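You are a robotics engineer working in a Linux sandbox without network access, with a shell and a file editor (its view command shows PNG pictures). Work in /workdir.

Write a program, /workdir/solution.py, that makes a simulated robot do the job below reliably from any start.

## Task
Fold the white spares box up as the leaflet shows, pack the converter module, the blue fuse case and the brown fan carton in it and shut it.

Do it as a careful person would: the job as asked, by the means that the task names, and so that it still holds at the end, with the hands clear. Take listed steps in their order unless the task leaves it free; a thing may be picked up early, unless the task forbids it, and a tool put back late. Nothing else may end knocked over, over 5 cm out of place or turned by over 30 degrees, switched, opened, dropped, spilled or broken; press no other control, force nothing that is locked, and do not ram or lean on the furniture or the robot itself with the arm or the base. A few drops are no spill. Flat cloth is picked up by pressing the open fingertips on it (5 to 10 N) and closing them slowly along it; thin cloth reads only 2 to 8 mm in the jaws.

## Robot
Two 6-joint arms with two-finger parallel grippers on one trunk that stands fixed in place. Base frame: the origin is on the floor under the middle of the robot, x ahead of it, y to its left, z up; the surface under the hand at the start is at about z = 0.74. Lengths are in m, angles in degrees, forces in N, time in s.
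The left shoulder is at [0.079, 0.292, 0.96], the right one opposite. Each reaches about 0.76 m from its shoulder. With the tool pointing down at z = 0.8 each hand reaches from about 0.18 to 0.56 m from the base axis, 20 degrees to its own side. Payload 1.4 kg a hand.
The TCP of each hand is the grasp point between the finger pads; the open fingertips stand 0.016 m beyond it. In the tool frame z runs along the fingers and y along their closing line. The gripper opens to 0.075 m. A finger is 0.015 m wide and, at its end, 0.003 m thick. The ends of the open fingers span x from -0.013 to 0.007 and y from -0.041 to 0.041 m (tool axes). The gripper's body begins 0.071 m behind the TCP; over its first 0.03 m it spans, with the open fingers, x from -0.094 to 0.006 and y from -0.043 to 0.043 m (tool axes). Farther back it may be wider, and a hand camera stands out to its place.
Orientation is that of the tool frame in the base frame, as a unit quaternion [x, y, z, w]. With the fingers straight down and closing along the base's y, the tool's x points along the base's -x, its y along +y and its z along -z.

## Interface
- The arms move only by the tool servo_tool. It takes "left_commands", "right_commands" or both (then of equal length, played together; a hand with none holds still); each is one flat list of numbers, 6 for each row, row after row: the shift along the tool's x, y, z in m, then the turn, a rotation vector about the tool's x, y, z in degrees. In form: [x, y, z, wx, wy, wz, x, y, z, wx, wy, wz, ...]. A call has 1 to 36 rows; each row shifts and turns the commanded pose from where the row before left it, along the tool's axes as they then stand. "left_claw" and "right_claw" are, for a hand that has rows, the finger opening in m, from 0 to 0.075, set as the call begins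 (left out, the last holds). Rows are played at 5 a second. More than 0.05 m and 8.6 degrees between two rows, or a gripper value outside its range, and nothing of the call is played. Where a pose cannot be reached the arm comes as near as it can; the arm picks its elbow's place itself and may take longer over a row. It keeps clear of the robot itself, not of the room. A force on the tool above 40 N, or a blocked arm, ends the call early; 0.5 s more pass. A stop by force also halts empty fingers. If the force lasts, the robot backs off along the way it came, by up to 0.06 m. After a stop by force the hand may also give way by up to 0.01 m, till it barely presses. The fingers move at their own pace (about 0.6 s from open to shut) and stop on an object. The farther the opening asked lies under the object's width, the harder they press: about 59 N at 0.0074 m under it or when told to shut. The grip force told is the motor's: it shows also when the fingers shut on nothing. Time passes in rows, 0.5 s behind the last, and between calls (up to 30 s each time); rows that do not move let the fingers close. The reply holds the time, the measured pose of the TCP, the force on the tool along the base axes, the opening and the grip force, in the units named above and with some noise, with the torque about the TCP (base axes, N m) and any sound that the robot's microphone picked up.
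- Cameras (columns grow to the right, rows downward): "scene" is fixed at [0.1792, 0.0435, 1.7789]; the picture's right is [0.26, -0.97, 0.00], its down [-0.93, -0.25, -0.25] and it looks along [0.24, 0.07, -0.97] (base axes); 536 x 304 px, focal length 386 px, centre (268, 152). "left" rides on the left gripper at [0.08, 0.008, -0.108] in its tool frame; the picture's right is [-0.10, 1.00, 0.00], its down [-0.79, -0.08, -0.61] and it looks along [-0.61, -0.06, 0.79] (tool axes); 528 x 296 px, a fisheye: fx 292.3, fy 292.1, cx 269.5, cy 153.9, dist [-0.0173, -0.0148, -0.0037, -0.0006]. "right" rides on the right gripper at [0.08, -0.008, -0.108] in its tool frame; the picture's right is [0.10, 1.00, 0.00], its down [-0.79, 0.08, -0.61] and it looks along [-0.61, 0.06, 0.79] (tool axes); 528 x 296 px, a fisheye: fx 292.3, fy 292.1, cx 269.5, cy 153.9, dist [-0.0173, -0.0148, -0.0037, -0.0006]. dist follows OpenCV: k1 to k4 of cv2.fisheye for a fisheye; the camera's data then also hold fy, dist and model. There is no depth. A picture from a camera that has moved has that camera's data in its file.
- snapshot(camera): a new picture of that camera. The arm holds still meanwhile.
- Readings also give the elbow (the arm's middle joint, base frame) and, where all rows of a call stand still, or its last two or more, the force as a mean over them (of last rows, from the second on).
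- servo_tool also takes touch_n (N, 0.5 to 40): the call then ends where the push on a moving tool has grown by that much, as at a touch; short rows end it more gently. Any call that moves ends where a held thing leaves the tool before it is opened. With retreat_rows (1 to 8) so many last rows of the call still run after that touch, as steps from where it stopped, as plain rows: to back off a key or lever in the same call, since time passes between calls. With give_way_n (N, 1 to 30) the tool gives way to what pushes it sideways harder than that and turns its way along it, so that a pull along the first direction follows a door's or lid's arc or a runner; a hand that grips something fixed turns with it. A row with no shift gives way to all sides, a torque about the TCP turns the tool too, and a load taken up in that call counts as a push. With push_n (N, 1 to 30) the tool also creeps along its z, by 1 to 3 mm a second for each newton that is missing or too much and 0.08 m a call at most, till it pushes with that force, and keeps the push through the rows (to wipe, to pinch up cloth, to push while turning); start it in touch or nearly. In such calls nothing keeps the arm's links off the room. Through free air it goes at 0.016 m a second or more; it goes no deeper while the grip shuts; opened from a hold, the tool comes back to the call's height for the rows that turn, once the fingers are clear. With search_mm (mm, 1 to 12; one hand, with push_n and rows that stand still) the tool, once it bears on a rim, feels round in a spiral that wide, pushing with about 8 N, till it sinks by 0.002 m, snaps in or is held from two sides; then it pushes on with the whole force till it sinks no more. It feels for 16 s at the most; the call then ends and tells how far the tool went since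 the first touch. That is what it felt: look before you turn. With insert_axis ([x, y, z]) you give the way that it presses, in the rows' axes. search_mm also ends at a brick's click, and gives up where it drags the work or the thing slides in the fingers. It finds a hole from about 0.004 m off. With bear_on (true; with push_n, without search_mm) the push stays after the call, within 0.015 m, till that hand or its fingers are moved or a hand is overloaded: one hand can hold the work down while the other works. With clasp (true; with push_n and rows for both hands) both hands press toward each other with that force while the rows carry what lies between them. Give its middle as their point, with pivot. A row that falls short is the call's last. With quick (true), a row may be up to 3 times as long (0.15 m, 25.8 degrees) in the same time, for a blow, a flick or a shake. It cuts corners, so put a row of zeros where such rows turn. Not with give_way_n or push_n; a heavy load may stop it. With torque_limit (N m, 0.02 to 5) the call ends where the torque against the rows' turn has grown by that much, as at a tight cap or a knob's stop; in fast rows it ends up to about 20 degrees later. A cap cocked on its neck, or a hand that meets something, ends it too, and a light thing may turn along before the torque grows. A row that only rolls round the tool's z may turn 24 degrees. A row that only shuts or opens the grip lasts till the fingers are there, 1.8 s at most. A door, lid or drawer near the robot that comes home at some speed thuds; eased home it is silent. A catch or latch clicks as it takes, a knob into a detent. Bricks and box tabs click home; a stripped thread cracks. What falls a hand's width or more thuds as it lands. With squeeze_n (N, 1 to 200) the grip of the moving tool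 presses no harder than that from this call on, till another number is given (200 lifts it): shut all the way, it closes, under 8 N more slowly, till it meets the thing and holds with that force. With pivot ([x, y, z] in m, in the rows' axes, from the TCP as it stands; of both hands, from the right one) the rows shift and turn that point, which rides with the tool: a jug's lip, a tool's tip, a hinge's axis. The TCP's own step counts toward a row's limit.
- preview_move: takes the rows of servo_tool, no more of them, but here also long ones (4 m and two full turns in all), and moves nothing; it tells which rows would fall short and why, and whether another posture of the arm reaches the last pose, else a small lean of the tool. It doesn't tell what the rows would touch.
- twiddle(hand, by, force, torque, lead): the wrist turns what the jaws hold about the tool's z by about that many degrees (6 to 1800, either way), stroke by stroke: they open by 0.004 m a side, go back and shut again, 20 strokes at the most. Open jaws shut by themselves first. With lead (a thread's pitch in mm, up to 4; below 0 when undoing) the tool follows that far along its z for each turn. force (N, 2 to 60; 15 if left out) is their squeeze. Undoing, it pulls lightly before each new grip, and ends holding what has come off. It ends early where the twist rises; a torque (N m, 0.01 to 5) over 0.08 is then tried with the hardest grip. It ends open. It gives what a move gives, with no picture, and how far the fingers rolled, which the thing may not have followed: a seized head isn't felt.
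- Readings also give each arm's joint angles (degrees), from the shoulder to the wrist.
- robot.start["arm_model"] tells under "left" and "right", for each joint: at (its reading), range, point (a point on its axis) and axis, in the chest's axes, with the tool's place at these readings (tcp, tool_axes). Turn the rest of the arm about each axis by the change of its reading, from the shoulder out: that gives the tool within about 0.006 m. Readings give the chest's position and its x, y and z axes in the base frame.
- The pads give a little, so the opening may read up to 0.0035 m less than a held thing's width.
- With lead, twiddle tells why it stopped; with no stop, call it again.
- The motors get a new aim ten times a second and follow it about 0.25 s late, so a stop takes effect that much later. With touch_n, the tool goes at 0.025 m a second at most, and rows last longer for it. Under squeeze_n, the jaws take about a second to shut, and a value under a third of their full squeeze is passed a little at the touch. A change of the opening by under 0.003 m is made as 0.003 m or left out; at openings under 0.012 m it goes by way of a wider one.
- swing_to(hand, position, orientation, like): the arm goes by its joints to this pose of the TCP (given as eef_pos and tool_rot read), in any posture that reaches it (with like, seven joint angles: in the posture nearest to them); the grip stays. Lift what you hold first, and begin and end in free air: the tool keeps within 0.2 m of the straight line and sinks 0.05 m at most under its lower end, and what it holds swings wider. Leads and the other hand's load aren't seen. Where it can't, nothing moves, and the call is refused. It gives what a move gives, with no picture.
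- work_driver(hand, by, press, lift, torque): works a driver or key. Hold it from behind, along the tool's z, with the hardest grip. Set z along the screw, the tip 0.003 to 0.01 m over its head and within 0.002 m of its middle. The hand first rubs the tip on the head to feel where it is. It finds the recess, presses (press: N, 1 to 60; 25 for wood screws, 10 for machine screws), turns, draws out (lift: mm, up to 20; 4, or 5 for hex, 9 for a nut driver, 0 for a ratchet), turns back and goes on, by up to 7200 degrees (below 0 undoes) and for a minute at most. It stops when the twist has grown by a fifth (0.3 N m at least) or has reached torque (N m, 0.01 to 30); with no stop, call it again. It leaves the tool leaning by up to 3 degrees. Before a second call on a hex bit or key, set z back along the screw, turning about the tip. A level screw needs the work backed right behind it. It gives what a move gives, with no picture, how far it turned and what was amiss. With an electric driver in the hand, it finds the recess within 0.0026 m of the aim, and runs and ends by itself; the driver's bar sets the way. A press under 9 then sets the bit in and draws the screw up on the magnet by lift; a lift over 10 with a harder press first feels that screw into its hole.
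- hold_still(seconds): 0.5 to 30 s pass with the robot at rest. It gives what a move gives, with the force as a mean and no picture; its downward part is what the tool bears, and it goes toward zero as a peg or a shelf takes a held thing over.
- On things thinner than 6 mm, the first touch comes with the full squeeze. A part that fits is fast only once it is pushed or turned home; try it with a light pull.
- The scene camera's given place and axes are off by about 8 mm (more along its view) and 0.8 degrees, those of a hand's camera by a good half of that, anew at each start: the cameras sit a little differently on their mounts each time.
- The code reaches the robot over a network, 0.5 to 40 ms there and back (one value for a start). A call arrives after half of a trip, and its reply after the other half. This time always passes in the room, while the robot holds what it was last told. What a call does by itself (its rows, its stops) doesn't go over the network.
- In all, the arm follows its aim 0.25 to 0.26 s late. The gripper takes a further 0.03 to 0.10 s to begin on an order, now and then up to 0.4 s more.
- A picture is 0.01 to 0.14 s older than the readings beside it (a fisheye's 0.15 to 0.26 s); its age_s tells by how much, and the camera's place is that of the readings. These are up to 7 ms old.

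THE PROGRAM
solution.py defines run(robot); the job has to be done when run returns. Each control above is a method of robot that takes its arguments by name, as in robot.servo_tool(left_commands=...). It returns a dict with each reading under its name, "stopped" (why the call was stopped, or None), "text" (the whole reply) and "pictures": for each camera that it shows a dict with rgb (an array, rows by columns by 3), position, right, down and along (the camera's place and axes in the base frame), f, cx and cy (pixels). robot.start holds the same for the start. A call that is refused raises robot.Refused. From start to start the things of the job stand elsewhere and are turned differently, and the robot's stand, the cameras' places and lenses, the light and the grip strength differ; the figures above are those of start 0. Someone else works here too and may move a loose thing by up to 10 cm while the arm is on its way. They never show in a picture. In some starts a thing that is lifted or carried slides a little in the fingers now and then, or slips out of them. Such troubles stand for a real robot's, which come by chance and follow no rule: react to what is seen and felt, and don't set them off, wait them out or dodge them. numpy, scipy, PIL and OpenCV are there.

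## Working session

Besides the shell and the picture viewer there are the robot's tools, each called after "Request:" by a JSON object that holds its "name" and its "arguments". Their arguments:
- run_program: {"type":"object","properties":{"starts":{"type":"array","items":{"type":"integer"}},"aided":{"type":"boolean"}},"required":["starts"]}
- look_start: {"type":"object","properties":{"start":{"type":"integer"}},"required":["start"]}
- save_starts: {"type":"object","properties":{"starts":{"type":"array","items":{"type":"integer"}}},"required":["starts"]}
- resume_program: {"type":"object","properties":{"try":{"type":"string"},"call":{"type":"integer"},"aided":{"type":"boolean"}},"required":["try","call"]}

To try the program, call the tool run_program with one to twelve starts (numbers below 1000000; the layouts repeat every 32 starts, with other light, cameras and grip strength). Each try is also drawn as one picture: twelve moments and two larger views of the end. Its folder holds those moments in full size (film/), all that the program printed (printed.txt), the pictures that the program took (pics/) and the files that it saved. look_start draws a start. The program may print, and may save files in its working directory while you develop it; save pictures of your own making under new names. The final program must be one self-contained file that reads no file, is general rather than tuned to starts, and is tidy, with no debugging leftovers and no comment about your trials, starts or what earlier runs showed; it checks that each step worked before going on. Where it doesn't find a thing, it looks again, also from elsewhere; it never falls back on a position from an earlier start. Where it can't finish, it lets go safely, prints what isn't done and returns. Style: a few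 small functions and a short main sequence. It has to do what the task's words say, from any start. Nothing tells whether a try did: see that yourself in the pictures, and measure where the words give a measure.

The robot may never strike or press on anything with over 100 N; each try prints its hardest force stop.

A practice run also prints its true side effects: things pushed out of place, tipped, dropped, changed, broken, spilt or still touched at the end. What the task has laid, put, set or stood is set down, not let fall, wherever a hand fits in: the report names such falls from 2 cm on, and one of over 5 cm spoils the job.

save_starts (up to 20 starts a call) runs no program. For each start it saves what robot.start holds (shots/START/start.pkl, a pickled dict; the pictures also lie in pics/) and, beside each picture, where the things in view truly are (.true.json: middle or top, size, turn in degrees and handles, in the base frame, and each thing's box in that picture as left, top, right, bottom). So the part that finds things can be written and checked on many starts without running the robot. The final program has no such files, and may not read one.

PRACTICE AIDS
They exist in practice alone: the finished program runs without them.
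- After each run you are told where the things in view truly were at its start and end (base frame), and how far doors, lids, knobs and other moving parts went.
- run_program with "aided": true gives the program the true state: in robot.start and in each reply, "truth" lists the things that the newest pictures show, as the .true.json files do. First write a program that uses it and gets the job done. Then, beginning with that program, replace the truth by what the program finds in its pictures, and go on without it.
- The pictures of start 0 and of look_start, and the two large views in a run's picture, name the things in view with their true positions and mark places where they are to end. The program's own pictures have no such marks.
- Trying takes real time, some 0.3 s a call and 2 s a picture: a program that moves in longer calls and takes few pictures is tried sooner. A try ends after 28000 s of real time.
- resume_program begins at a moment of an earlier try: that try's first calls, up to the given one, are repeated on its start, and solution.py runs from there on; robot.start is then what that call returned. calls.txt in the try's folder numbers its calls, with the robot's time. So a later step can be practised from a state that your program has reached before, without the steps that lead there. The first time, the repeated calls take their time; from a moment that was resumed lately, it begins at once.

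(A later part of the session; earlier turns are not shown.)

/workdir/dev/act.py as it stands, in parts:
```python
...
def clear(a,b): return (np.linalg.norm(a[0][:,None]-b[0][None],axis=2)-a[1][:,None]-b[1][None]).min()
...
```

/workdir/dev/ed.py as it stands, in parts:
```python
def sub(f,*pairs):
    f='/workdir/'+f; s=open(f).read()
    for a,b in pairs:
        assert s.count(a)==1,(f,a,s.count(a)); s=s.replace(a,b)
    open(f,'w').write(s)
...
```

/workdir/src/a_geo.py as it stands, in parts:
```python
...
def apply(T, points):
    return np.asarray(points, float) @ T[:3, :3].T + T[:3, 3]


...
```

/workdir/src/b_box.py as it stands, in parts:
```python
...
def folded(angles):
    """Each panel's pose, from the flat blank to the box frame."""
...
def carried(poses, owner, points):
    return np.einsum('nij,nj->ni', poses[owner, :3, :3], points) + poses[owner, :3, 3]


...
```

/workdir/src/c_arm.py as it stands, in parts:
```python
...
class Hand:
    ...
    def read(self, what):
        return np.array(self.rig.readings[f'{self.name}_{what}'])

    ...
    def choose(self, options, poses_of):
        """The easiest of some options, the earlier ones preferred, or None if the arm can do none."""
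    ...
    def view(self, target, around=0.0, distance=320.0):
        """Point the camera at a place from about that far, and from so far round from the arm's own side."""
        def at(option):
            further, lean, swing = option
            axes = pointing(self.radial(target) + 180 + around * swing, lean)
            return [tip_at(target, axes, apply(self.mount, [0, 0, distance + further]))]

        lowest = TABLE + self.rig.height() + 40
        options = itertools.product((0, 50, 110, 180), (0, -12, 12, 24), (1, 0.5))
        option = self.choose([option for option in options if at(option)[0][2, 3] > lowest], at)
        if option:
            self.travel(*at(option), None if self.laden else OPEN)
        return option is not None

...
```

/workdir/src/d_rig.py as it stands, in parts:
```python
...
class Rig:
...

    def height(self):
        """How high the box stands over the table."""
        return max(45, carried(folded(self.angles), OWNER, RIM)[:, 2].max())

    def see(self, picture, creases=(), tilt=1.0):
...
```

```bash
cd /workdir; cat dev/ed.py dev/dry.py dev/sm.py dev/lg.py
```

```text
def sub(f,*pairs):
    f='/workdir/'+f; s=open(f).read()
    for a,b in pairs:
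        assert s.count(a)==1,(f,a,s.count(a)); s=s.replace(a,b)
    open(f,'w').write(s)
def cut(f,a,b,new):
    f='/workdir/'+f; s=open(f).read(); assert s.count(a)==1,(a,s.count(a)); i=s.index(a); j=s.index(b,i+1) if b else len(s); open(f,'w').write(s[:i]+new+s[j:])
exec(open('/workdir/dev/mock.py').read())
N=[0]; w=open('/workdir/dev/wrap.py').read(); exec(w[w.index('_slide=slide_box'):w.index('def steps')])
for i,e,f in eval(sys.argv[1]):
    t=time.time(); m,rig=mock(i,e,f); print('==',i)
    m.result=lambda n,a: 85 if 'ear' in n else a if n in('front','back','lid') else 8 if n=='inner' else 55 if a<50 else 95 if 'wing' in n else 83
    try:
        for what,step in STEPS[1:]:
            step(rig); m.w=44 if step is raise_lid else None
    except Trouble as x: print('TROUBLE',x)
    print(m.n,m.r['clock'],time.time()-t)
"""sm.py run [first last]: short summary of out.txt"""
import sys,glob,re
a,b=(int(x) for x in sys.argv[2:4]) if len(sys.argv)>3 else (0,1e9)
for f in sorted(glob.glob('/workdir/runs/%s*/out.txt'%sys.argv[1])):
    o=[];last=None;n=0
    for l in open(f):
        l=l.strip(); m=re.match(r'(?:## )?(\d+) ',l)
        if m: n=int(m.group(1))
        if not a<=n<=b: continue
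        if l.startswith('##'): w=l.split(); o.append('\n #%s %s %s'%(w[1],w[2],w[3])); last=None
        elif 'STOP' in l:
            why='F40' if 'force on' in l else 'blk' if 'blocked' in l else 'left' if 'held' in l or 'left the' in l else 'reach' if 'reach' in l else l[9:70]
            o.append('%d!%s(%s)'%(n,why,','.join(x for x in re.findall(r"'(\w+):",l) if x not in('go','play','act','wait'))))
        elif 'MISS' in l: o.append('%dMISS'%n)
        elif ' see ' in l:
            for k,e,t in re.findall(r'(\w+) (-?\d+)/(-?\d+)',l): o.append((k+':' if k!=last else '')+(t if abs(int(e)-int(t))<4 else '%s/%s@%d'%(e,t,n))); last=k
        elif ' slide ' in l: o.append('S')
        elif ' turn ' in l: o.append('T')
        elif ' drag ' in l: o.append('D'+l.split()[2][:2])
        elif l.startswith(('conv','table')): pass
        else: o.append(l[:150])
    print(f.split('/')[-2],' '.join(o))
"""lg.py run first last hand [keys]: fingertips in the believed box frame"""
exec(open('/workdir/dev/lib.py').read())
run,a,b,h=sys.argv[1],int(sys.argv[2]),int(sys.argv[3]),sys.argv[4]; keys=sys.argv[5:]; k=int(h=='r'); nm=('left','right')[k]
for l in pickle.load(open(glob.glob('/workdir/runs/%s*/log.pkl'%run)[0],'rb'))['log']:
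    if a<=l['n']<=b and 'clock' in l['r']:
        r=l['r']; g=1000*r[nm+'_finger_gap']; T=inv(l['frame'])@l['poses'][k]; t=apply(T,[[0,g/2,TIP],[0,-g/2,TIP]]); c=apply(inv(l['frame'])@l['cmds'][k],[0,0,0])-apply(inv(l['frame'])@pose(1000*np.array(r[nm+'_eef_pos'])),[0,0,0])
        i=lambda v:' '.join('%d'%round(x) for x in v)
        print(l['n'],[f for f in l['by'] if f not in('call','play','go','<module>','wait','act')][-1][:6],'[%s|%s]'%(i(t[0]),i(t[1])),'g%.0f f%.0f'%(g,r[nm+'_grasp_force']),'z(%s)'%i(T[:2,2]*57.3),'F(%s)'%i(r[nm+'_force']),'lag%.0f'%np.linalg.norm(c),' '.join('%s%.0f'%(x,l['ang'][x]) for x in keys if x in l['ang']),'STOP' if r.get('stopped') else '')
```

```bash
cd /workdir; python3 - <<'E'
exec(open('dev/ed.py').read())
sub('src/d_rig.py',('''    def height(self):
        """How high the box stands over the table."""
        return max(45, carried(folded(self.angles), OWNER, RIM)[:, 2].max())
''','''    def height(self, point=None):
        """How high the box stands over the table, all of it or the part of it near a point."""
        rim = carried(folded(self.angles), OWNER, RIM)
        if point is not None:
            rim = rim[np.linalg.norm((apply(self.frame, rim) - point)[:, :2], axis=1) < 130]
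        return rim[:, 2].max(initial=45)
'''))
sub('src/c_arm.py',('''        lowest = TABLE + self.rig.height() + 40
        options = itertools.product((0, 50, 110, 180), (0, -12, 12, 24), (1, 0.5))
        option = self.choose([option for option in options if at(option)[0][2, 3] > lowest], at)
''','''        def clear(option):
            tcp = at(option)[0][:3, 3]
            return tcp[2] > TABLE + self.rig.height(tcp) + 40

        option = self.choose([*filter(clear, itertools.product((0, 50, 110, 180), (0, -12, 12, 24), (1, 0.5)))], at)
'''))
E
time python3 dev/dry.py '(18,265,750),(7,350,750),(28,160,550)' 2>&1 | tail -40
```

```text
== 18
0 slide [455. 140. -30.] [395 190]
0 turn [395. 190. -30.] 30 True [384. 193.  -5.]
0 turn [384. 193.  -5.] 5 True [382. 194.   0.]
0 slide [382. 194.   0.] [380 250]
0 slide [380. 250.   0.] [420 250]
0 slide [420. 250.   0.] [400 270]
0 slide [400. 270.   0.] [400 176]
0 slide [400. 176.   0.] [385  50]
0 slide [385.  50.   0.] [415  50]
509 1271.300000000002 4.159876108169556
== 7
0 slide [515. 206.  31.] [450 240]
0 turn [450. 240.  31.] -31 True [392. 221.   6.]
0 slide [392. 221.   6.] [420 240]
0 turn [420. 240.   6.] -6 True [405. 239.  -0.]
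0 slide [405. 239.  -0.] [395 250]
0 slide [395. 250.  -0.] [465 250]
0 slide [465. 250.  -0.] [430 270]
0 slide [430. 270.  -0.] [430 176]
0 slide [430. 176.  -0.] [395  50]
0 slide [395.  50.  -0.] [440  50]
529 1306.7000000000025 4.484479904174805
== 28
0 slide [388. 283.  -4.] [380 250]
0 slide [380. 250.  -4.] [340 240]
0 turn [340. 240.  -4.] 9 True [336. 240.   5.]
0 slide [336. 240.   5.] [412 250]
0 slide [412. 250.   5.] [400 270]
0 slide [400. 270.   5.] [400 176]
0 slide [400. 176.   5.] [370 190]
0 turn [370. 190.   5.] -5 True [372. 190.  -0.]
0 slide [372. 190.  -0.] [385  50]
0 slide [385.  50.  -0.] [415  50]
528 1301.000000000002 4.838102340698242
real	0m13.810s
user	0m13.945s
sys	0m0.028s
```

Request:
{"name": "resume_program", "arguments": {"try": "083_start18", "call": 476, "aided": true}}

```text
start 18: the program ran to its end; ended at 1753 s after 370 calls; force stops 0; side effects: none; picture: runs/084_start18/film.png
truly, at the start (base frame, m): white spares box middle [0.455, 0.14, 0.741], turned -30.0 degrees; converter module middle [0.678, 0.03, 0.749], turned -93.0 degrees; white spares box inside top [0.456, 0.141, 0.743], turned -30.0 degrees; blue fuse case middle [0.359, -0.141, 0.749], turned -110.0 degrees; brown fan carton middle [0.497, -0.165, 0.749], turned 82.0 degrees; white spares box inner wall middle [0.371, -0.005, 0.741], turned to -0.0 degrees (shut 90.0, open 0.0); white spares box left front ear middle [0.291, 0.111, 0.741], turned to -0.0 degrees (shut 90.0, open 0.0); white spares box left side middle [0.344, 0.204, 0.741], turned to 0.0 degrees (shut 90.0, open 0.0); white spares box wall top middle [0.386, 0.02, 0.741], turned to -0.0 degrees (shut 90.0, open 0.0); white spares box front wall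 middle [0.401, 0.046, 0.741], turned to -0.0 degrees (shut 90.0, open 0.0); white spares box left back ear middle [0.398, 0.297, 0.741], turned to 0.0 degrees (shut 90.0, open 0.0); white spares box right front ear middle [0.512, -0.017, 0.741], turned to -0.0 degrees (shut 90.0, open 0.0); white spares box back wall middle [0.509, 0.234, 0.741], turned to -0.0 degrees (shut 90.0, open 0.0); white spares box left lid wing middle [0.461, 0.384, 0.741], turned to 0.0 degrees (shut 90.0, open 0.0); white spares box right side middle [0.566, 0.076, 0.741], turned to 0.0 degrees (shut 90.0, open 0.0); white spares box lid middle [0.561, 0.323, 0.741], turned to 0.0 degrees (shut 90.0, open 0.0)
truly, at the end (base frame, m): white spares box middle [0.419, 0.301, 0.741], turned -4.0 degrees; converter module middle [0.586, -0.241, 0.749], turned -92.0 degrees; white spares box inside top [0.419, 0.303, 0.743], turned -4.0 degrees; blue fuse case middle [0.359, -0.141, 0.749], turned -110.0 degrees; brown fan carton middle [0.497, -0.165, 0.749], turned 82.0 degrees; white spares box left front ear middle [0.338, 0.224, 0.772], turned to 82.4 degrees (shut 90.0, open 0.0); white spares box left side middle [0.314, 0.308, 0.768], turned to 82.0 degrees (shut 90.0, open 0.0); white spares box inner wall middle [0.411, 0.177, 0.799], turned to 8.2 degrees (shut 90.0, open 0.0); white spares box wall top middle [0.411, 0.173, 0.77], turned to 61.2 degrees (shut 90.0, open 0.0); white spares box front wall middle [0.413, 0.196, 0.754], turned to 28.5 degrees (shut 90.0, open 0.0); white spares box left back ear middle [0.348, 0.388, 0.772], turned to 82.7 degrees (shut 90.0, open 0.0); white spares box right front ear middle [0.49, 0.216, 0.772], turned to 84.7 degrees (shut 90.0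, open 0.0); white spares box back wall middle [0.426, 0.409, 0.742], turned to 0.1 degrees (shut 90.0, open 0.0); white spares box right side middle [0.524, 0.294, 0.768], turned to 82.6 degrees (shut 90.0, open 0.0); white spares box right back ear middle [0.5, 0.378, 0.772], turned to 83.3 degrees (shut 90.0, open 0.0); white spares box left lid wing middle [0.316, 0.523, 0.742], turned to 0.0 degrees (shut 90.0, open 0.0)
truly, parts that move: white spares box inner wall turns from 90 (shut) to 0 (open) degrees: -0 at the start, -0.1 to 20 on the way, 8.2 at the end; white spares box left front ear turns from 90 (shut) to 0 (open) degrees: -0 at the start, -4.8 to 140.3 on the way, 82.4 at the end; white spares box left side turns from 90 (shut) to 0 (open) degrees: 0 at the start, 0 to 136.9 on the way, 82 at the end; white spares box wall top turns from 90 (shut) to 0 (open) degrees: -0 at the start, -0.1 to 102.9 on the way, 61.2 at the end; white spares box front wall turns from 90 (shut) to 0 (open) degrees: -0 at the start, -2.8 to 99.2 on the way, 28.5 at the end; white spares box left back ear turns from 90 (shut) to 0 (open) degrees: 0 at the start, -4.8 to 140.8 on the way, 82.7 at the end; white spares box right front ear turns from 90 (shut) to 0 (open) degrees: -0 at the start, -7.7 to 143.9 on the way, 84.7 at the end; white spares box back wall turns from 90 (shut) to 0 (open) degrees: -0 at the start, -1 to 0.7 on the way, 0.1 at the end
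```

```bash
cd /workdir; cat runs/084_start18/out.txt | cut -c1-220; python3 dev/lg.py 084 476 900 r fw wt iw efR efL sR | cut -c1-150 | awk 'NR%2==0' | head -150
```

```text
476 slide [404. 269.  -1.] [400 176]
485 slide [401. 202.  -2.] [400 176]
510 l see [(109, 0.87)] [403 179  -2] e[-10   2   1   2] iw 7/2
590 r MISS [(28, 0.38), (29, 0.41), (54, 0.56)] [398 204  -3] e[-12   6  -1   1] fw 22/8
594 r MISS [(31, 0.39), (30, 0.35), (23, 0.38)] [397 204  -3] e[-14   6   1   1] fw 25/8
625 STOP stopped in row 1 (right hand): the arm was blocked (hand on something outside) ['follow:774', 'go:761', 'play:627']
627 STOP stopped in row 5 (right hand): the arm was blocked (hand on something outside) ['follow:774', 'go:761', 'play:627']
629 STOP stopped in row 5 (right hand): the arm was blocked (hand on something outside) ['follow:774', 'go:761', 'play:627']
631 STOP stopped in row 5 (right hand): the arm was blocked (hand on something outside) ['follow:774', 'go:761', 'play:627']
633 STOP stopped in row 5 (right hand): the arm was blocked (hand on something outside) ['follow:774', 'go:761', 'play:627']
635 STOP stopped in row 5 (right hand): the arm was blocked (hand on something outside) ['follow:774', 'go:761', 'play:627']
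648 STOP stopped in row 4 (right hand): the arm was blocked (hand on something outside) ['pinch_home:1365', 'go:632', 'play:627']
660 l MISS [(57, 0.58), (54, 0.53), (57, 0.56)] [397 204  -3] e[-26 -36   1   0] fw 89/41 wt 89/58 iw 89/5
662 l see [(119, 0.53), (198, 0.78)] [413 248  -2] e[-12   9  -1   1] fw 91/41 wt 89/58 iw 89/5
664 l MISS [(31, 0.45), (16, 0.18), (55, 0.59)] [413 248  -2] e[-12   9  -1   1] fw 91/41 wt 89/58 iw 89/5
675 l see [(71, 0.4), (81, 0.74)] [411 247  -2] e[-14   7  -2   1] fw 61/39 iw 73/5
681 r MISS [(67, 0.58), (73, 0.59), (18, 0.26)] [411 247  -2] e[-14   7  -2   1] fw 61/39 iw 73/5
685 r MISS [(55, 0.59), (68, 0.6), (73, 0.6)] [413 238  -2] e[-12  -1   2   1] fw 61/39 iw 73/5
732 STOP stopped in row 4 (right hand): the arm was blocked (hand on something outside) ['pinch_home:1365', 'go:632', 'play:627']
734 STOP stopped in row 11 (right hand): the arm was blocked (hand on something outside) ['pinch_home:1365', 'go:632', 'play:627']
746 l see [(8, 0.13), (71, 0.66)] [406 208  -2] e[-20 -48   0   0] fw 89/40 wt 89/61 iw 89/8 CHEAT sL CHEAT efL
754 l MISS [(15, 0.08), (60, 0.47), (71, 0.5)] [406 208  -2] e[ -4 -87   0   2] fw 89/33 wt 89/61 iw 89/8
756 l see [(28, 0.16), (67, 0.77)] [406 247  -3] e[ -8 -48   3   1] fw 93/33 wt 88/61 iw 89/8
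759 l MISS [(73, 0.41), (59, 0.4), (59, 0.4)] [406 247  -3] e[ -8 -48   3   1] fw 52/33 iw 70/8
761 l see [(75, 0.26), (199, 0.61), (226, 0.82)] [404 300  -3] e[-14   5  -1   1] fw 49/33 iw 70/8
763 l see [(69, 0.4), (72, 0.67)] [401 303  -4] e[-17   8  -2   0] fw 59/33 iw 74/8
769 r MISS [(44, 0.54), (50, 0.58), (56, 0.54)] [401 303  -4] e[-17   8  -2   0] fw 59/33 iw 74/8
773 r MISS [(41, 0.49), (47, 0.52), (56, 0.54)] [401 288  -3] e[-15  -8   2   1] fw 57/33 iw 74/8
814 STOP stopped in row 3 (right hand): the arm was blocked (hand on something outside) ['pinch_home:1361', 'go:761', 'play:627']
833 l MISS [(8, 0.1), (10, 0.12), (52, 0.46)] [401 288  -3] e[-17 -15   2   1] fw 89/28 wt 89/61 iw 89/8
837 l MISS [(29, 0.43), (17, 0.21), (56, 0.57)] [405 310  -3] e[-14   8   0   1] fw 89/28 wt 89/61 iw 89/8
TROUBLE the front wall's tabs don't catch
478 settle [-114 -701 246|-162 -758 245] g75 f0 z(0 0) F(1 0 1) lag1 fw-0 wt-0 iw0 efR84 efL84 sR82 
480 stroke [-114 -701 246|-162 -758 245] g75 f0 z(0 0) F(1 -1 1) lag1 fw0 wt-0 iw0 efR84 efL84 sR82 
482 stroke [-114 -701 246|-162 -758 245] g75 f0 z(0 0) F(1 -1 0) lag1 fw0 wt-0 iw0 efR84 efL83 sR82 
484 travel [-111 -608 245|-159 -665 245] g75 f0 z(0 0) F(2 -1 1) lag1 fw0 wt-0 efR84 efL83 sR82 
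487 settle [-90 -638 243|-136 -697 242] g75 f0 z(0 0) F(0 -1 0) lag1 fw0 wt-0 iw0 efR84 efL83 sR82 
489 stroke [-90 -638 243|-136 -697 242] g75 f0 z(0 0) F(1 0 1) lag1 fw0 wt-0 iw0 efR84 efL83 sR82 
491 stroke [-90 -638 242|-136 -697 242] g75 f0 z(0 0) F(1 0 0) lag1 fw0 wt-0 iw0 efR84 efL83 sR82 
493 lift [-90 -638 242|-136 -697 242] g75 f0 z(0 0) F(1 0 0) lag1 fw0 wt-0 iw0 efR84 efL83 sR82 
496 travel [-88 -621 242|-134 -680 242] g75 f0 z(0 0) F(0 0 -1) lag1 fw0 wt-0 iw0 efR84 efL83 sR82 
499 settle [-89 -617 238|-134 -676 237] g75 f0 z(0 1) F(0 0 1) lag1 fw0 wt-0 iw0 efR84 efL83 sR82 
501 ratche [-89 -617 238|-134 -676 237] g75 f0 z(0 1) F(1 0 0) lag1 fw0 wt-0 iw0 efR84 efL83 sR82 
503 ratche [-89 -617 238|-135 -676 237] g75 f0 z(0 1) F(0 -1 0) lag2 fw-0 wt1 iw0 efR84 efL83 sR82 
505 ratche [-89 -617 238|-135 -676 237] g75 f0 z(0 1) F(2 -1 0) lag2 fw-0 wt22 iw18 efR84 efL83 sR82 
507 ratche [-89 -617 237|-135 -676 237] g75 f0 z(0 1) F(1 0 0) lag2 fw-0 wt5 iw2 efR84 efL83 sR82 
509 travel [-89 -617 237|-135 -676 237] g75 f0 z(0 1) F(1 0 0) lag2 fw-0 wt5 iw2 efR84 efL83 sR82 
513 settle [-88 -619 242|-133 -678 241] g75 f0 z(0 0) F(0 0 0) lag2 fw-0 wt5 iw2 efR84 efL83 sR82 
515 settle [-88 -619 242|-133 -678 241] g75 f0 z(0 0) F(1 -1 0) lag2 fw-0 wt5 efR84 efL83 sR82 
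517 settle [-88 -619 242|-133 -678 241] g75 f0 z(0 0) F(1 0 0) lag2 fw-0 wt5 iw2 efR84 efL83 sR82 
519 press_ [-88 -619 241|-134 -678 241] g75 f0 z(0 0) F(0 0 0) lag2 fw0 wt5 efR84 efL83 sR82 
522 settle [-3 -172 80|-2 -211 16] g75 f0 z(20 46) F(-1 -1 1) lag3 fw0 wt5 iw2 efR84 efL83 sR82 
524 settle [-3 -172 76|-3 -212 13] g75 f0 z(20 46) F(1 0 0) lag1 fw0 wt5 iw2 efR84 efL83 sR82 
526 follow [-4 -163 68|-4 -203 5] g75 f0 z(20 46) F(0 -1 1) lag1 fw0 wt5 iw2 efR84 efL83 sR82 
528 follow [-4 -154 69|-4 -194 6] g75 f0 z(19 46) F(-1 0 0) lag2 fw0 wt5 iw2 efR84 efL83 sR82 
530 follow [-4 -147 67|-4 -186 4] g75 f0 z(20 46) F(0 0 0) lag2 fw0 wt5 iw3 efR84 efL83 sR82 
532 follow [-4 -138 81|-5 -179 18] g75 f0 z(19 45) F(1 -1 0) lag11 fw5 wt10 iw6 efR84 efL83 sR82 
534 follow [-4 -128 100|-5 -168 37] g75 f1 z(20 45) F(0 -2 -2) lag17 fw13 wt14 iw9 efR84 efL83 sR82 
536 follow [-4 -116 122|-4 -156 59] g75 f1 z(20 45) F(1 -2 -1) lag21 fw28 wt16 iw10 efR84 efL83 sR82 
538 follow [-4 -90 147|-4 -129 83] g75 f1 z(20 46) F(1 0 -3) lag20 fw49 wt16 iw10 efR84 efL83 sR82 
540 crease [0 -235 148|3 -272 83] g75 f0 z(20 47) F(0 0 -1) lag2 fw26 wt9 iw5 efR84 efL83 sR82 
543 settle [-3 -246 149|0 -284 84] g75 f0 z(20 47) F(2 1 -1) lag2 fw18 wt8 iw5 efR84 efL83 sR82 
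545 settle [-3 -246 149|0 -284 84] g75 f0 z(20 47) F(1 0 -1) lag2 fw14 wt8 iw5 efR84 efL83 sR82 
547 settle [-3 -246 149|0 -284 84] g75 f0 z(20 47) F(0 1 0) lag2 fw13 wt8 iw5 efR84 efL83 sR82 
549 press_ [-3 -246 148|0 -284 84] g75 f0 z(20 47) F(1 0 -1) lag2 fw0 wt8 iw5 efR82 efL83 sR82 
552 settle [-4 -173 78|-4 -213 15] g75 f0 z(20 46) F(-1 -1 1) lag2 fw0 wt8 iw5 efR82 efL83 sR82 
554 follow [-6 -168 72|-6 -207 9] g75 f0 z(20 46) F(-1 0 1) lag3 fw0 wt8 iw5 efR82 efL83 sR82 
556 follow [-3 -159 69|-3 -198 6] g75 f0 z(20 46) F(-2 0 1) lag2 fw0 wt8 iw5 efR82 efL83 sR82 
558 follow [-4 -150 68|-4 -190 5] g75 f0 z(19 46) F(-1 -2 0) lag2 fw0 wt8 iw5 efR82 efL83 sR82 
560 follow [-5 -141 68|-5 -181 5] g75 f0 z(20 45) F(0 -1 0) lag2 fw0 wt8 iw5 efR82 efL83 sR82 
562 follow [-4 -137 70|-5 -177 7] g75 f0 z(20 45) F(-1 0 -1) lag8 fw0 wt9 iw5 efR82 efL83 sR82 
564 follow [-4 -136 63|-4 -168 13] g60 f1 z(20 45) F(-1 -2 0) lag16 fw0 wt15 iw10 efR82 efL83 sR82 
566 follow [-4 -138 58|-4 -164 17] g48 f1 z(20 45) F(0 -3 0) lag22 fw0 wt19 iw12 efR82 efL83 sR82 
568 follow [-4 -142 50|-4 -162 19] g36 f2 z(20 45) F(0 -4 -3) lag30 fw0 wt21 iw14 efR82 efL83 sR82 
570 follow [-4 -137 50|-4 -157 19] g37 f3 z(20 44) F(3 -3 -8) lag52 fw0 wt23 iw14 efR82 efL83 sR82 
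572 follow [-3 -127 54|-4 -148 23] g37 f4 z(20 44) F(2 -8 -6) lag71 fw0 wt34 iw15 efR82 efL83 sR82 
574 follow [-7 -99 89|-5 -116 57] g36 f0 z(18 49) F(-2 -10 -2) lag35 fw0 wt94 iw15 efR82 efL83 sR82 
576 follow [-2 -95 83|0 -112 52] g36 f0 z(20 47) F(-1 -4 2) lag8 fw0 wt101 iw15 efR82 efL83 sR82 
578 crease [-2 -95 81|0 -112 50] g36 f0 z(20 47) F(-1 -4 4) lag15 fw0 wt103 iw13 efR82 efL83 sR82 
580 crease [-4 -247 116|-5 -279 65] g60 f0 z(19 46) F(1 0 -1) lag1 fw0 wt60 iw5 efR82 efL83 sR82 
582 travel [-4 -247 116|-5 -279 65] g60 f0 z(19 46) F(1 0 0) lag1 fw8 wt60 iw5 efR82 efL83 sR82 
585 settle [-8 -253 116|-10 -285 65] g60 f0 z(20 45) F(0 1 0) lag1 fw8 wt60 iw5 efR82 efL83 sR82 
587 press_ [-9 -253 116|-10 -285 65] g60 f0 z(20 45) F(0 1 -1) lag1 fw8 wt60 iw5 efR82 efL83 sR82 
589 travel [-7 -151 136|-7 -190 72] g75 f0 z(21 45) F(-1 -1 2) lag1 fw8 wt60 iw5 efR82 efL83 sR82 
593 travel [-6 -151 139|-6 -190 75] g75 f0 z(21 45) F(0 0 1) lag3 fw8 wt60 iw5 efR82 efL83 sR82 
596 settle [-4 -124 77|-4 -164 13] g75 f0 z(20 46) F(0 0 1) lag2 fw8 wt60 iw5 efR82 efL83 sR82 
598 follow [-4 -110 74|-3 -149 10] g75 f0 z(20 46) F(0 -1 0) lag2 fw8 wt60 iw5 efR82 efL83 sR82 
600 follow [-4 -97 72|-4 -136 8] g75 f0 z(19 46) F(0 -1 2) lag3 fw9 wt60 iw5 efR82 efL83 sR82 
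602 follow [-4 -88 71|-4 -128 8] g75 f0 z(20 45) F(0 0 -2) lag7 fw12 wt60 iw5 efR82 efL83 sR82 
604 follow [-3 -83 81|-4 -123 18] g75 f0 z(20 45) F(-1 -3 -1) lag19 fw25 wt60 iw5 efR82 efL83 sR82 
606 follow [-2 -76 89|-4 -118 27] g75 f0 z(20 44) F(0 -3 0) lag33 fw36 wt60 iw5 efR82 efL83 sR82 
608 follow [-3 -60 101|-4 -101 38] g75 f0 z(19 45) F(-1 -5 -2) lag45 fw63 wt60 iw5 efR84 efL84 sR81 
610 follow [-5 -49 112|-4 -82 54] g66 f1 z(19 47) F(-2 -6 0) lag30 fw92 wt54 iw5 efR102 efL102 sR81 
612 follow [-4 -55 99|-3 -80 58] g48 f0 z(19 46) F(-2 -6 4) lag9 fw92 wt54 iw5 efR106 efL106 sR81 
614 follow [-4 -53 93|-3 -78 57] g44 f0 z(19 45) F(-5 -8 8) lag26 fw94 wt56 iw5 efR120 efL118 sR80 
616 follow [-4 -50 86|-3 -75 55] g40 f0 z(19 42) F(-4 -6 11) lag56 fw98 wt58 iw5 efR140 efL126 sR78 
618 follow [9 -60 62|9 -89 37] g38 f3 z(23 34) F(0 0 7) lag72 fw87 wt71 iw9 efR112 efL115 sR79 
620 follow [6 -59 60|6 -92 35] g41 f2 z(21 33) F(0 -1 8) lag84 fw87 wt72 iw8 efR112 efL115 sR79 
622 roll_o [5 -59 59|4 -92 34] g41 f3 z(21 33) F(2 -1 9) lag89 fw86 wt74 iw8 efR113 efL116 sR80 
624 follow [3 -53 55|4 -86 33] g39 f4 z(21 29) F(-1 1 11) lag111 fw92 wt75 iw9 efR123 efL127 sR84 
626 follow [11 -47 63|11 -78 45] g36 f0 z(22 27) F(0 -1 0) lag0 fw87 wt76 iw7 efR106 efL108 sR84 
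628 follow [13 -50 61|14 -82 43] g36 f1 z(23 26) F(0 0 1) lag0 fw78 wt87 iw8 efR91 efL92 sR87 
630 follow [15 -51 60|16 -77 46] g29 f1 z(24 25) F(0 -1 1) lag0 fw77 wt88 iw8 efR88 efL88 sR88 
632 follow [19 -47 61|19 -72 47] g29 f0 z(25 26) F(0 -1 2) lag0 fw76 wt86 iw8 efR88 efL88 sR86 
634 follow [21 -48 62|22 -67 51] g22 f0 z(25 26) F(0 -2 1) lag0 fw78 wt81 iw7 efR88 efL88 sR85 
636 follow [24 -49 63|24 -69 52] g22 f0 z(26 25) F(0 -1 2) lag0 fw69 wt80 iw7 efR86 efL86 sR83 
638 follow [-12 -109 -1|-12 -143 3] g34 f0 z(19 -7) F(3 -5 9) lag52 fw28 wt87 iw7 efR85 efL81 sR83 
640 follow [-12 -106 0|-11 -138 6] g33 f0 z(17 -11) F(2 -13 11) lag71 fw27 wt94 iw6 efR85 efL81 sR83 
642 pinch_ [-11 -104 0|-11 -125 4] g21 f0 z(17 -9) F(3 -11 11) lag88 fw28 wt91 iw6 efR85 efL81 sR83 
644 pinch_ [-12 -104 0|-12 -116 2] g12 f0 z(18 -7) F(4 -9 12) lag79 fw28 wt89 iw6 efR85 efL81 sR83 
646 pinch_ [-15 -102 -3|-15 -102 -3] g0 f5 z(18 -5) F(4 -8 20) lag81 fw33 wt88 iw8 efR85 efL81 sR83 
648 pinch_ [-13 -108 1|-13 -108 1] g0 f6 z(18 -7) F(0 0 2) lag130 fw33 wt86 iw7 efR85 efL81 sR83 STOP
650 pinch_ [-14 -106 1|-14 -106 1] g0 f6 z(18 -6) F(0 0 4) lag2 fw34 wt85 iw7 efR85 efL81 sR82 
652 pinch_ [-30 -40 52|-30 -76 51] g36 f0 z(15 1) F(5 3 -2) lag39 fw91 wt56 iw5 efR99 efL101 sR82 
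654 realig [-74 -640 242|-119 -700 243] g75 f0 z(-1 0) F(0 1 -2) lag3 fw41 wt58 iw5 efR85 efL84 sR82 
656 lift [-74 -641 242|-119 -700 243] g75 f0 z(-1 0) F(0 1 -1) lag3 fw41 wt58 iw5 efR85 efL84 sR82 
658 realig [-74 -641 242|-118 -700 243] g75 f0 z(-1 0) F(-1 0 -1) lag3 fw41 wt58 iw5 efR85 efL84 sR82 
661 travel [-74 -641 243|-118 -701 243] g75 f0 z(-1 0) F(0 0 -1) lag2 fw41 wt58 iw5 efR85 efL84 sR82 
665 settle [-109 -682 247|-155 -741 248] g75 f0 z(-1 0) F(0 0 -1) lag2 fw41 wt58 iw5 efR85 efL84 sR82 
667 press_ [-109 -682 247|-155 -741 248] g75 f0 z(-1 0) F(1 -1 0) lag2 fw41 wt58 iw5 efR85 efL84 sR82 
669 press_ [-109 -682 247|-155 -741 248] g75 f0 z(0 0) F(1 0 -1) lag2 fw39 wt58 iw5 efR85 efL84 sR82 
671 travel [-109 -682 247|-155 -741 248] g75 f0 z(0 0) F(1 0 0) lag2 fw39 wt58 iw5 efR85 efL84 sR82 
676 settle [-101 -683 245|-147 -742 245] g75 f0 z(0 0) F(0 0 0) lag2 fw39 wt58 iw5 efR85 efL84 sR82 
678 press_ [-101 -683 245|-147 -742 245] g75 f0 z(0 0) F(-1 0 0) lag2 fw39 wt58 iw5 efR85 efL84 sR82 
680 travel [-18 -188 140|-18 -228 77] g75 f0 z(21 45) F(0 0 2) lag4 fw39 wt58 iw5 efR85 efL84 sR82 
684 travel [-19 -187 140|-18 -227 77] g75 f0 z(21 45) F(1 1 0) lag1 fw39 wt58 iw5 efR85 efL84 sR82 
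687 settle [-4 -123 75|-4 -163 12] g75 f0 z(19 46) F(-1 0 0) lag2 fw39 wt58 iw5 efR85 efL84 sR82 
689 follow [-5 -111 72|-5 -151 9] g75 f0 z(20 46) F(-2 -1 1) lag2 fw41 wt58 iw5 efR85 efL84 sR82 
691 follow [-3 -97 72|-3 -136 9] g75 f0 z(20 46) F(0 -2 0) lag4 fw50 wt63 iw5 efR85 efL84 sR82 
693 follow [-2 -87 73|-3 -127 10] g75 f0 z(20 46) F(-3 -2 1) lag4 fw56 wt68 iw5 efR85 efL84 sR82 
695 follow [-6 -79 85|-6 -119 22] g75 f0 z(19 45) F(-1 -1 -1) lag8 fw56 wt66 iw5 efR85 efL84 sR82 
697 follow [-6 -70 99|-6 -109 35] g75 f1 z(19 46) F(-1 -1 0) lag8 fw45 wt62 iw5 efR85 efL84 sR82 
699 follow [-4 -58 104|-4 -98 41] g75 f0 z(20 45) F(-1 -2 0) lag13 fw60 wt61 iw5 efR85 efL84 sR82 
701 follow [-3 -53 101|-4 -89 45] g66 f0 z(20 45) F(-2 -2 1) lag12 fw74 wt61 iw5 efR86 efL86 sR82 
703 follow [-3 -60 86|-3 -87 45] g48 f1 z(20 45) F(-1 -1 1) lag6 fw77 wt61 iw5 efR87 efL87 sR82 
705 follow [-2 -60 76|-2 -88 40] g45 f0 z(20 43) F(-1 -2 0) lag4 fw74 wt67 iw5 efR86 efL86 sR81 
707 follow [-2 -59 71|-2 -87 40] g41 f0 z(20 40) F(0 -1 0) lag5 fw76 wt72 iw6 efR87 efL87 sR81 
709 follow [-3 -59 69|-2 -88 43] g38 f0 z(20 36) F(0 -2 3) lag19 fw75 wt74 iw7 efR87 efL88 sR81 
711 follow [-3 -55 65|-2 -84 41] g38 f1 z(20 34) F(-2 -3 5) lag37 fw80 wt74 iw7 efR94 efL95 sR82 
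713 roll_o [-2 -55 63|-1 -84 39] g38 f2 z(20 34) F(-2 -1 6) lag46 fw80 wt76 iw8 efR95 efL96 sR83 
715 follow [-1 -50 59|0 -82 38] g39 f3 z(20 30) F(0 1 8) lag74 fw85 wt77 iw9 efR102 efL104 sR84 
717 follow [-2 -51 49|-1 -83 32] g36 f3 z(20 26) F(0 0 10) lag91 fw86 wt92 iw10 efR104 efL105 sR91 
719 follow [-1 -54 48|-1 -81 34] g30 f12 z(20 24) F(-1 -2 18) lag113 fw86 wt91 iw12 efR103 efL104 sR92 
721 follow [-2 -57 46|-2 -82 34] g27 f50 z(20 24) F(-4 -5 17) lag121 fw85 wt89 iw17 efR102 efL103 sR92 
723 follow [6 -43 62|7 -78 58] g35 f1 z(25 7) F(-3 -2 22) lag136 fw85 wt90 iw15 efR102 efL103 sR92 
725 follow [0 -51 46|1 -86 44] g35 f1 z(24 4) F(-3 -2 21) lag121 fw85 wt90 iw15 efR102 efL102 sR92 
727 pinch_ [1 -52 48|1 -78 45] g26 f26 z(24 5) F(-2 -2 21) lag128 fw85 wt90 iw16 efR101 efL102 sR92 
729 pinch_ [1 -57 47|1 -79 45] g22 f48 z(23 5) F(-4 -2 20) lag127 fw86 wt89 iw19 efR100 efL100 sR92 
731 pinch_ [-1 -58 44|-1 -80 42] g22 f28 z(22 5) F(-2 1 23) lag148 fw86 wt89 iw20 efR99 efL99 sR92 
733 pinch_ [5 -60 60|5 -60 60] g0 f42 z(24 7) F(1 2 4) lag1 fw66 wt87 iw10 efR86 efL86 sR85 
735 pinch_ [-12 -122 4|-12 -122 4] g0 f42 z(18 -5) F(-2 -2 2) lag2 fw19 wt81 iw11 efR83 efL82 sR83 
737 pinch_ [-13 -115 0|-14 -150 5] g36 f0 z(18 -8) F(0 -4 8) lag26 fw22 wt90 iw10 efR83 efL82 sR83 
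739 travel [-101 -670 250|-147 -730 253] g75 f0 z(-2 -2) F(2 0 1) lag6 fw40 wt61 iw8 efR83 efL82 sR83 
741 realig [-105 -672 248|-151 -731 249] g75 f0 z(0 -1) F(2 0 0) lag1 fw40 wt61 iw8 efR83 efL82 sR83 
743 travel [-105 -672 248|-151 -731 249] g75 f0 z(0 -1) F(1 0 0) lag1 fw40 wt61 iw8 efR83 efL82 sR83 
745 realig [-105 -672 248|-151 -731 249] g75 f0 z(0 -1) F(1 -1 1) lag1 fw40 wt61 iw8 efR83 efL82 sR83 
748 settle [-104 -643 245|-150 -701 245] g75 f0 z(0 0) F(1 0 1) lag1 fw40 wt61 iw8 efR83 efL82 sR83 
750 press_ [-104 -643 244|-151 -701 245] g75 f0 z(0 0) F(2 0 1) lag1 fw33 wt67 iw8 efR83 efL82 sR82 
752 lift [-104 -643 244|-151 -701 245] g75 f0 z(0 0) F(1 -1 0) lag1 fw33 wt61 iw8 efR83 efL82 sR82 
755 travel [-104 -643 244|-151 -701 245] g75 f0 z(0 0) F(1 0 0) lag1 fw33 wt61 iw8 efR83 efL82 sR82 
760 travel [-88 -685 238|-133 -745 238] g75 f0 z(0 0) F(0 0 0) lag1 fw33 wt61 iw8 efR83 efL82 sR82 
764 settle [-72 -742 243|-116 -802 243] g75 f0 z(0 0) F(-1 -1 0) lag1 fw33 wt61 iw8 efR83 efL82 sR82 
766 press_ [-72 -742 243|-116 -802 243] g75 f0 z(0 0) F(1 0 -1) lag1 fw33 wt61 iw8 efR83 efL82 sR82 
768 travel [18 -209 138|19 -248 74] g75 f0 z(19 46) F(1 0 1) lag3 fw33 wt61 iw8 efR83 efL82 sR82 
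772 travel [17 -208 136|18 -248 73] g75 f0 z(18 46) F(0 1 0) lag2 fw33 wt61 iw8 efR83 efL82 sR82 
775 settle [-4 -123 77|-4 -163 13] g75 f0 z(19 46) F(0 -1 2) lag2 fw33 wt61 iw8 efR83 efL82 sR82 
777 follow [-4 -109 73|-4 -149 10] g75 f0 z(20 46) F(-2 -3 3) lag3 fw33 wt61 iw8 efR83 efL82 sR82 
779 follow [-2 -97 72|-2 -137 9] g75 f0 z(20 46) F(-1 -2 0) lag4 fw45 wt61 iw8 efR83 efL82 sR82 
781 follow [-2 -86 74|-2 -126 10] g75 f1 z(20 46) F(0 -2 0) lag4 fw51 wt66 iw8 efR83 efL82 sR82 
783 follow [-6 -80 84|-6 -120 21] g75 f0 z(19 45) F(0 0 0) lag7 fw51 wt65 iw8 efR83 efL82 sR82 
785 follow [-5 -69 99|-5 -108 35] g75 f0 z(19 46) F(-1 0 -1) lag7 fw40 wt61 iw8 efR83 efL82 sR82 
787 follow [-4 -58 105|-5 -98 42] g75 f1 z(19 45) F(-1 -2 0) lag11 fw54 wt61 iw8 efR83 efL82 sR82 
789 follow [-4 -54 100|-4 -89 45] g66 f0 z(20 45) F(-1 -3 1) lag9 fw66 wt61 iw8 efR85 efL84 sR81 
791 follow [-3 -61 84|-3 -87 44] g48 f1 z(20 45) F(0 0 0) lag5 fw68 wt61 iw8 efR85 efL84 sR81 
793 follow [-3 -60 77|-3 -87 42] g44 f0 z(20 43) F(-1 -2 0) lag2 fw68 wt69 iw8 efR85 efL84 sR81 
795 follow [-3 -59 71|-3 -87 41] g41 f1 z(20 40) F(-2 -1 0) lag7 fw67 wt76 iw9 efR85 efL84 sR81 
797 follow [-3 -59 67|-3 -87 42] g38 f1 z(19 36) F(-1 -2 4) lag19 fw68 wt79 iw10 efR85 efL86 sR81 
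799 follow [-3 -54 66|-3 -84 41] g39 f2 z(20 34) F(-2 -2 5) lag38 fw72 wt79 iw10 efR90 efL92 sR81 
801 roll_o [-2 -54 64|-1 -84 40] g39 f2 z(20 34) F(-2 -3 5) lag48 fw72 wt80 iw10 efR92 efL94 sR82 
803 follow [-2 -49 61|-1 -81 39] g39 f4 z(20 30) F(-4 -6 10) lag77 fw78 wt80 iw11 efR100 efL103 sR83 
805 follow [-2 -47 55|-2 -79 37] g37 f5 z(20 27) F(-4 -3 11) lag106 fw83 wt80 iw12 efR108 efL110 sR85 
807 follow [-3 -54 49|-2 -80 36] g29 f3 z(20 25) F(-4 -3 14) lag122 fw83 wt90 iw13 efR105 efL109 sR91 
```

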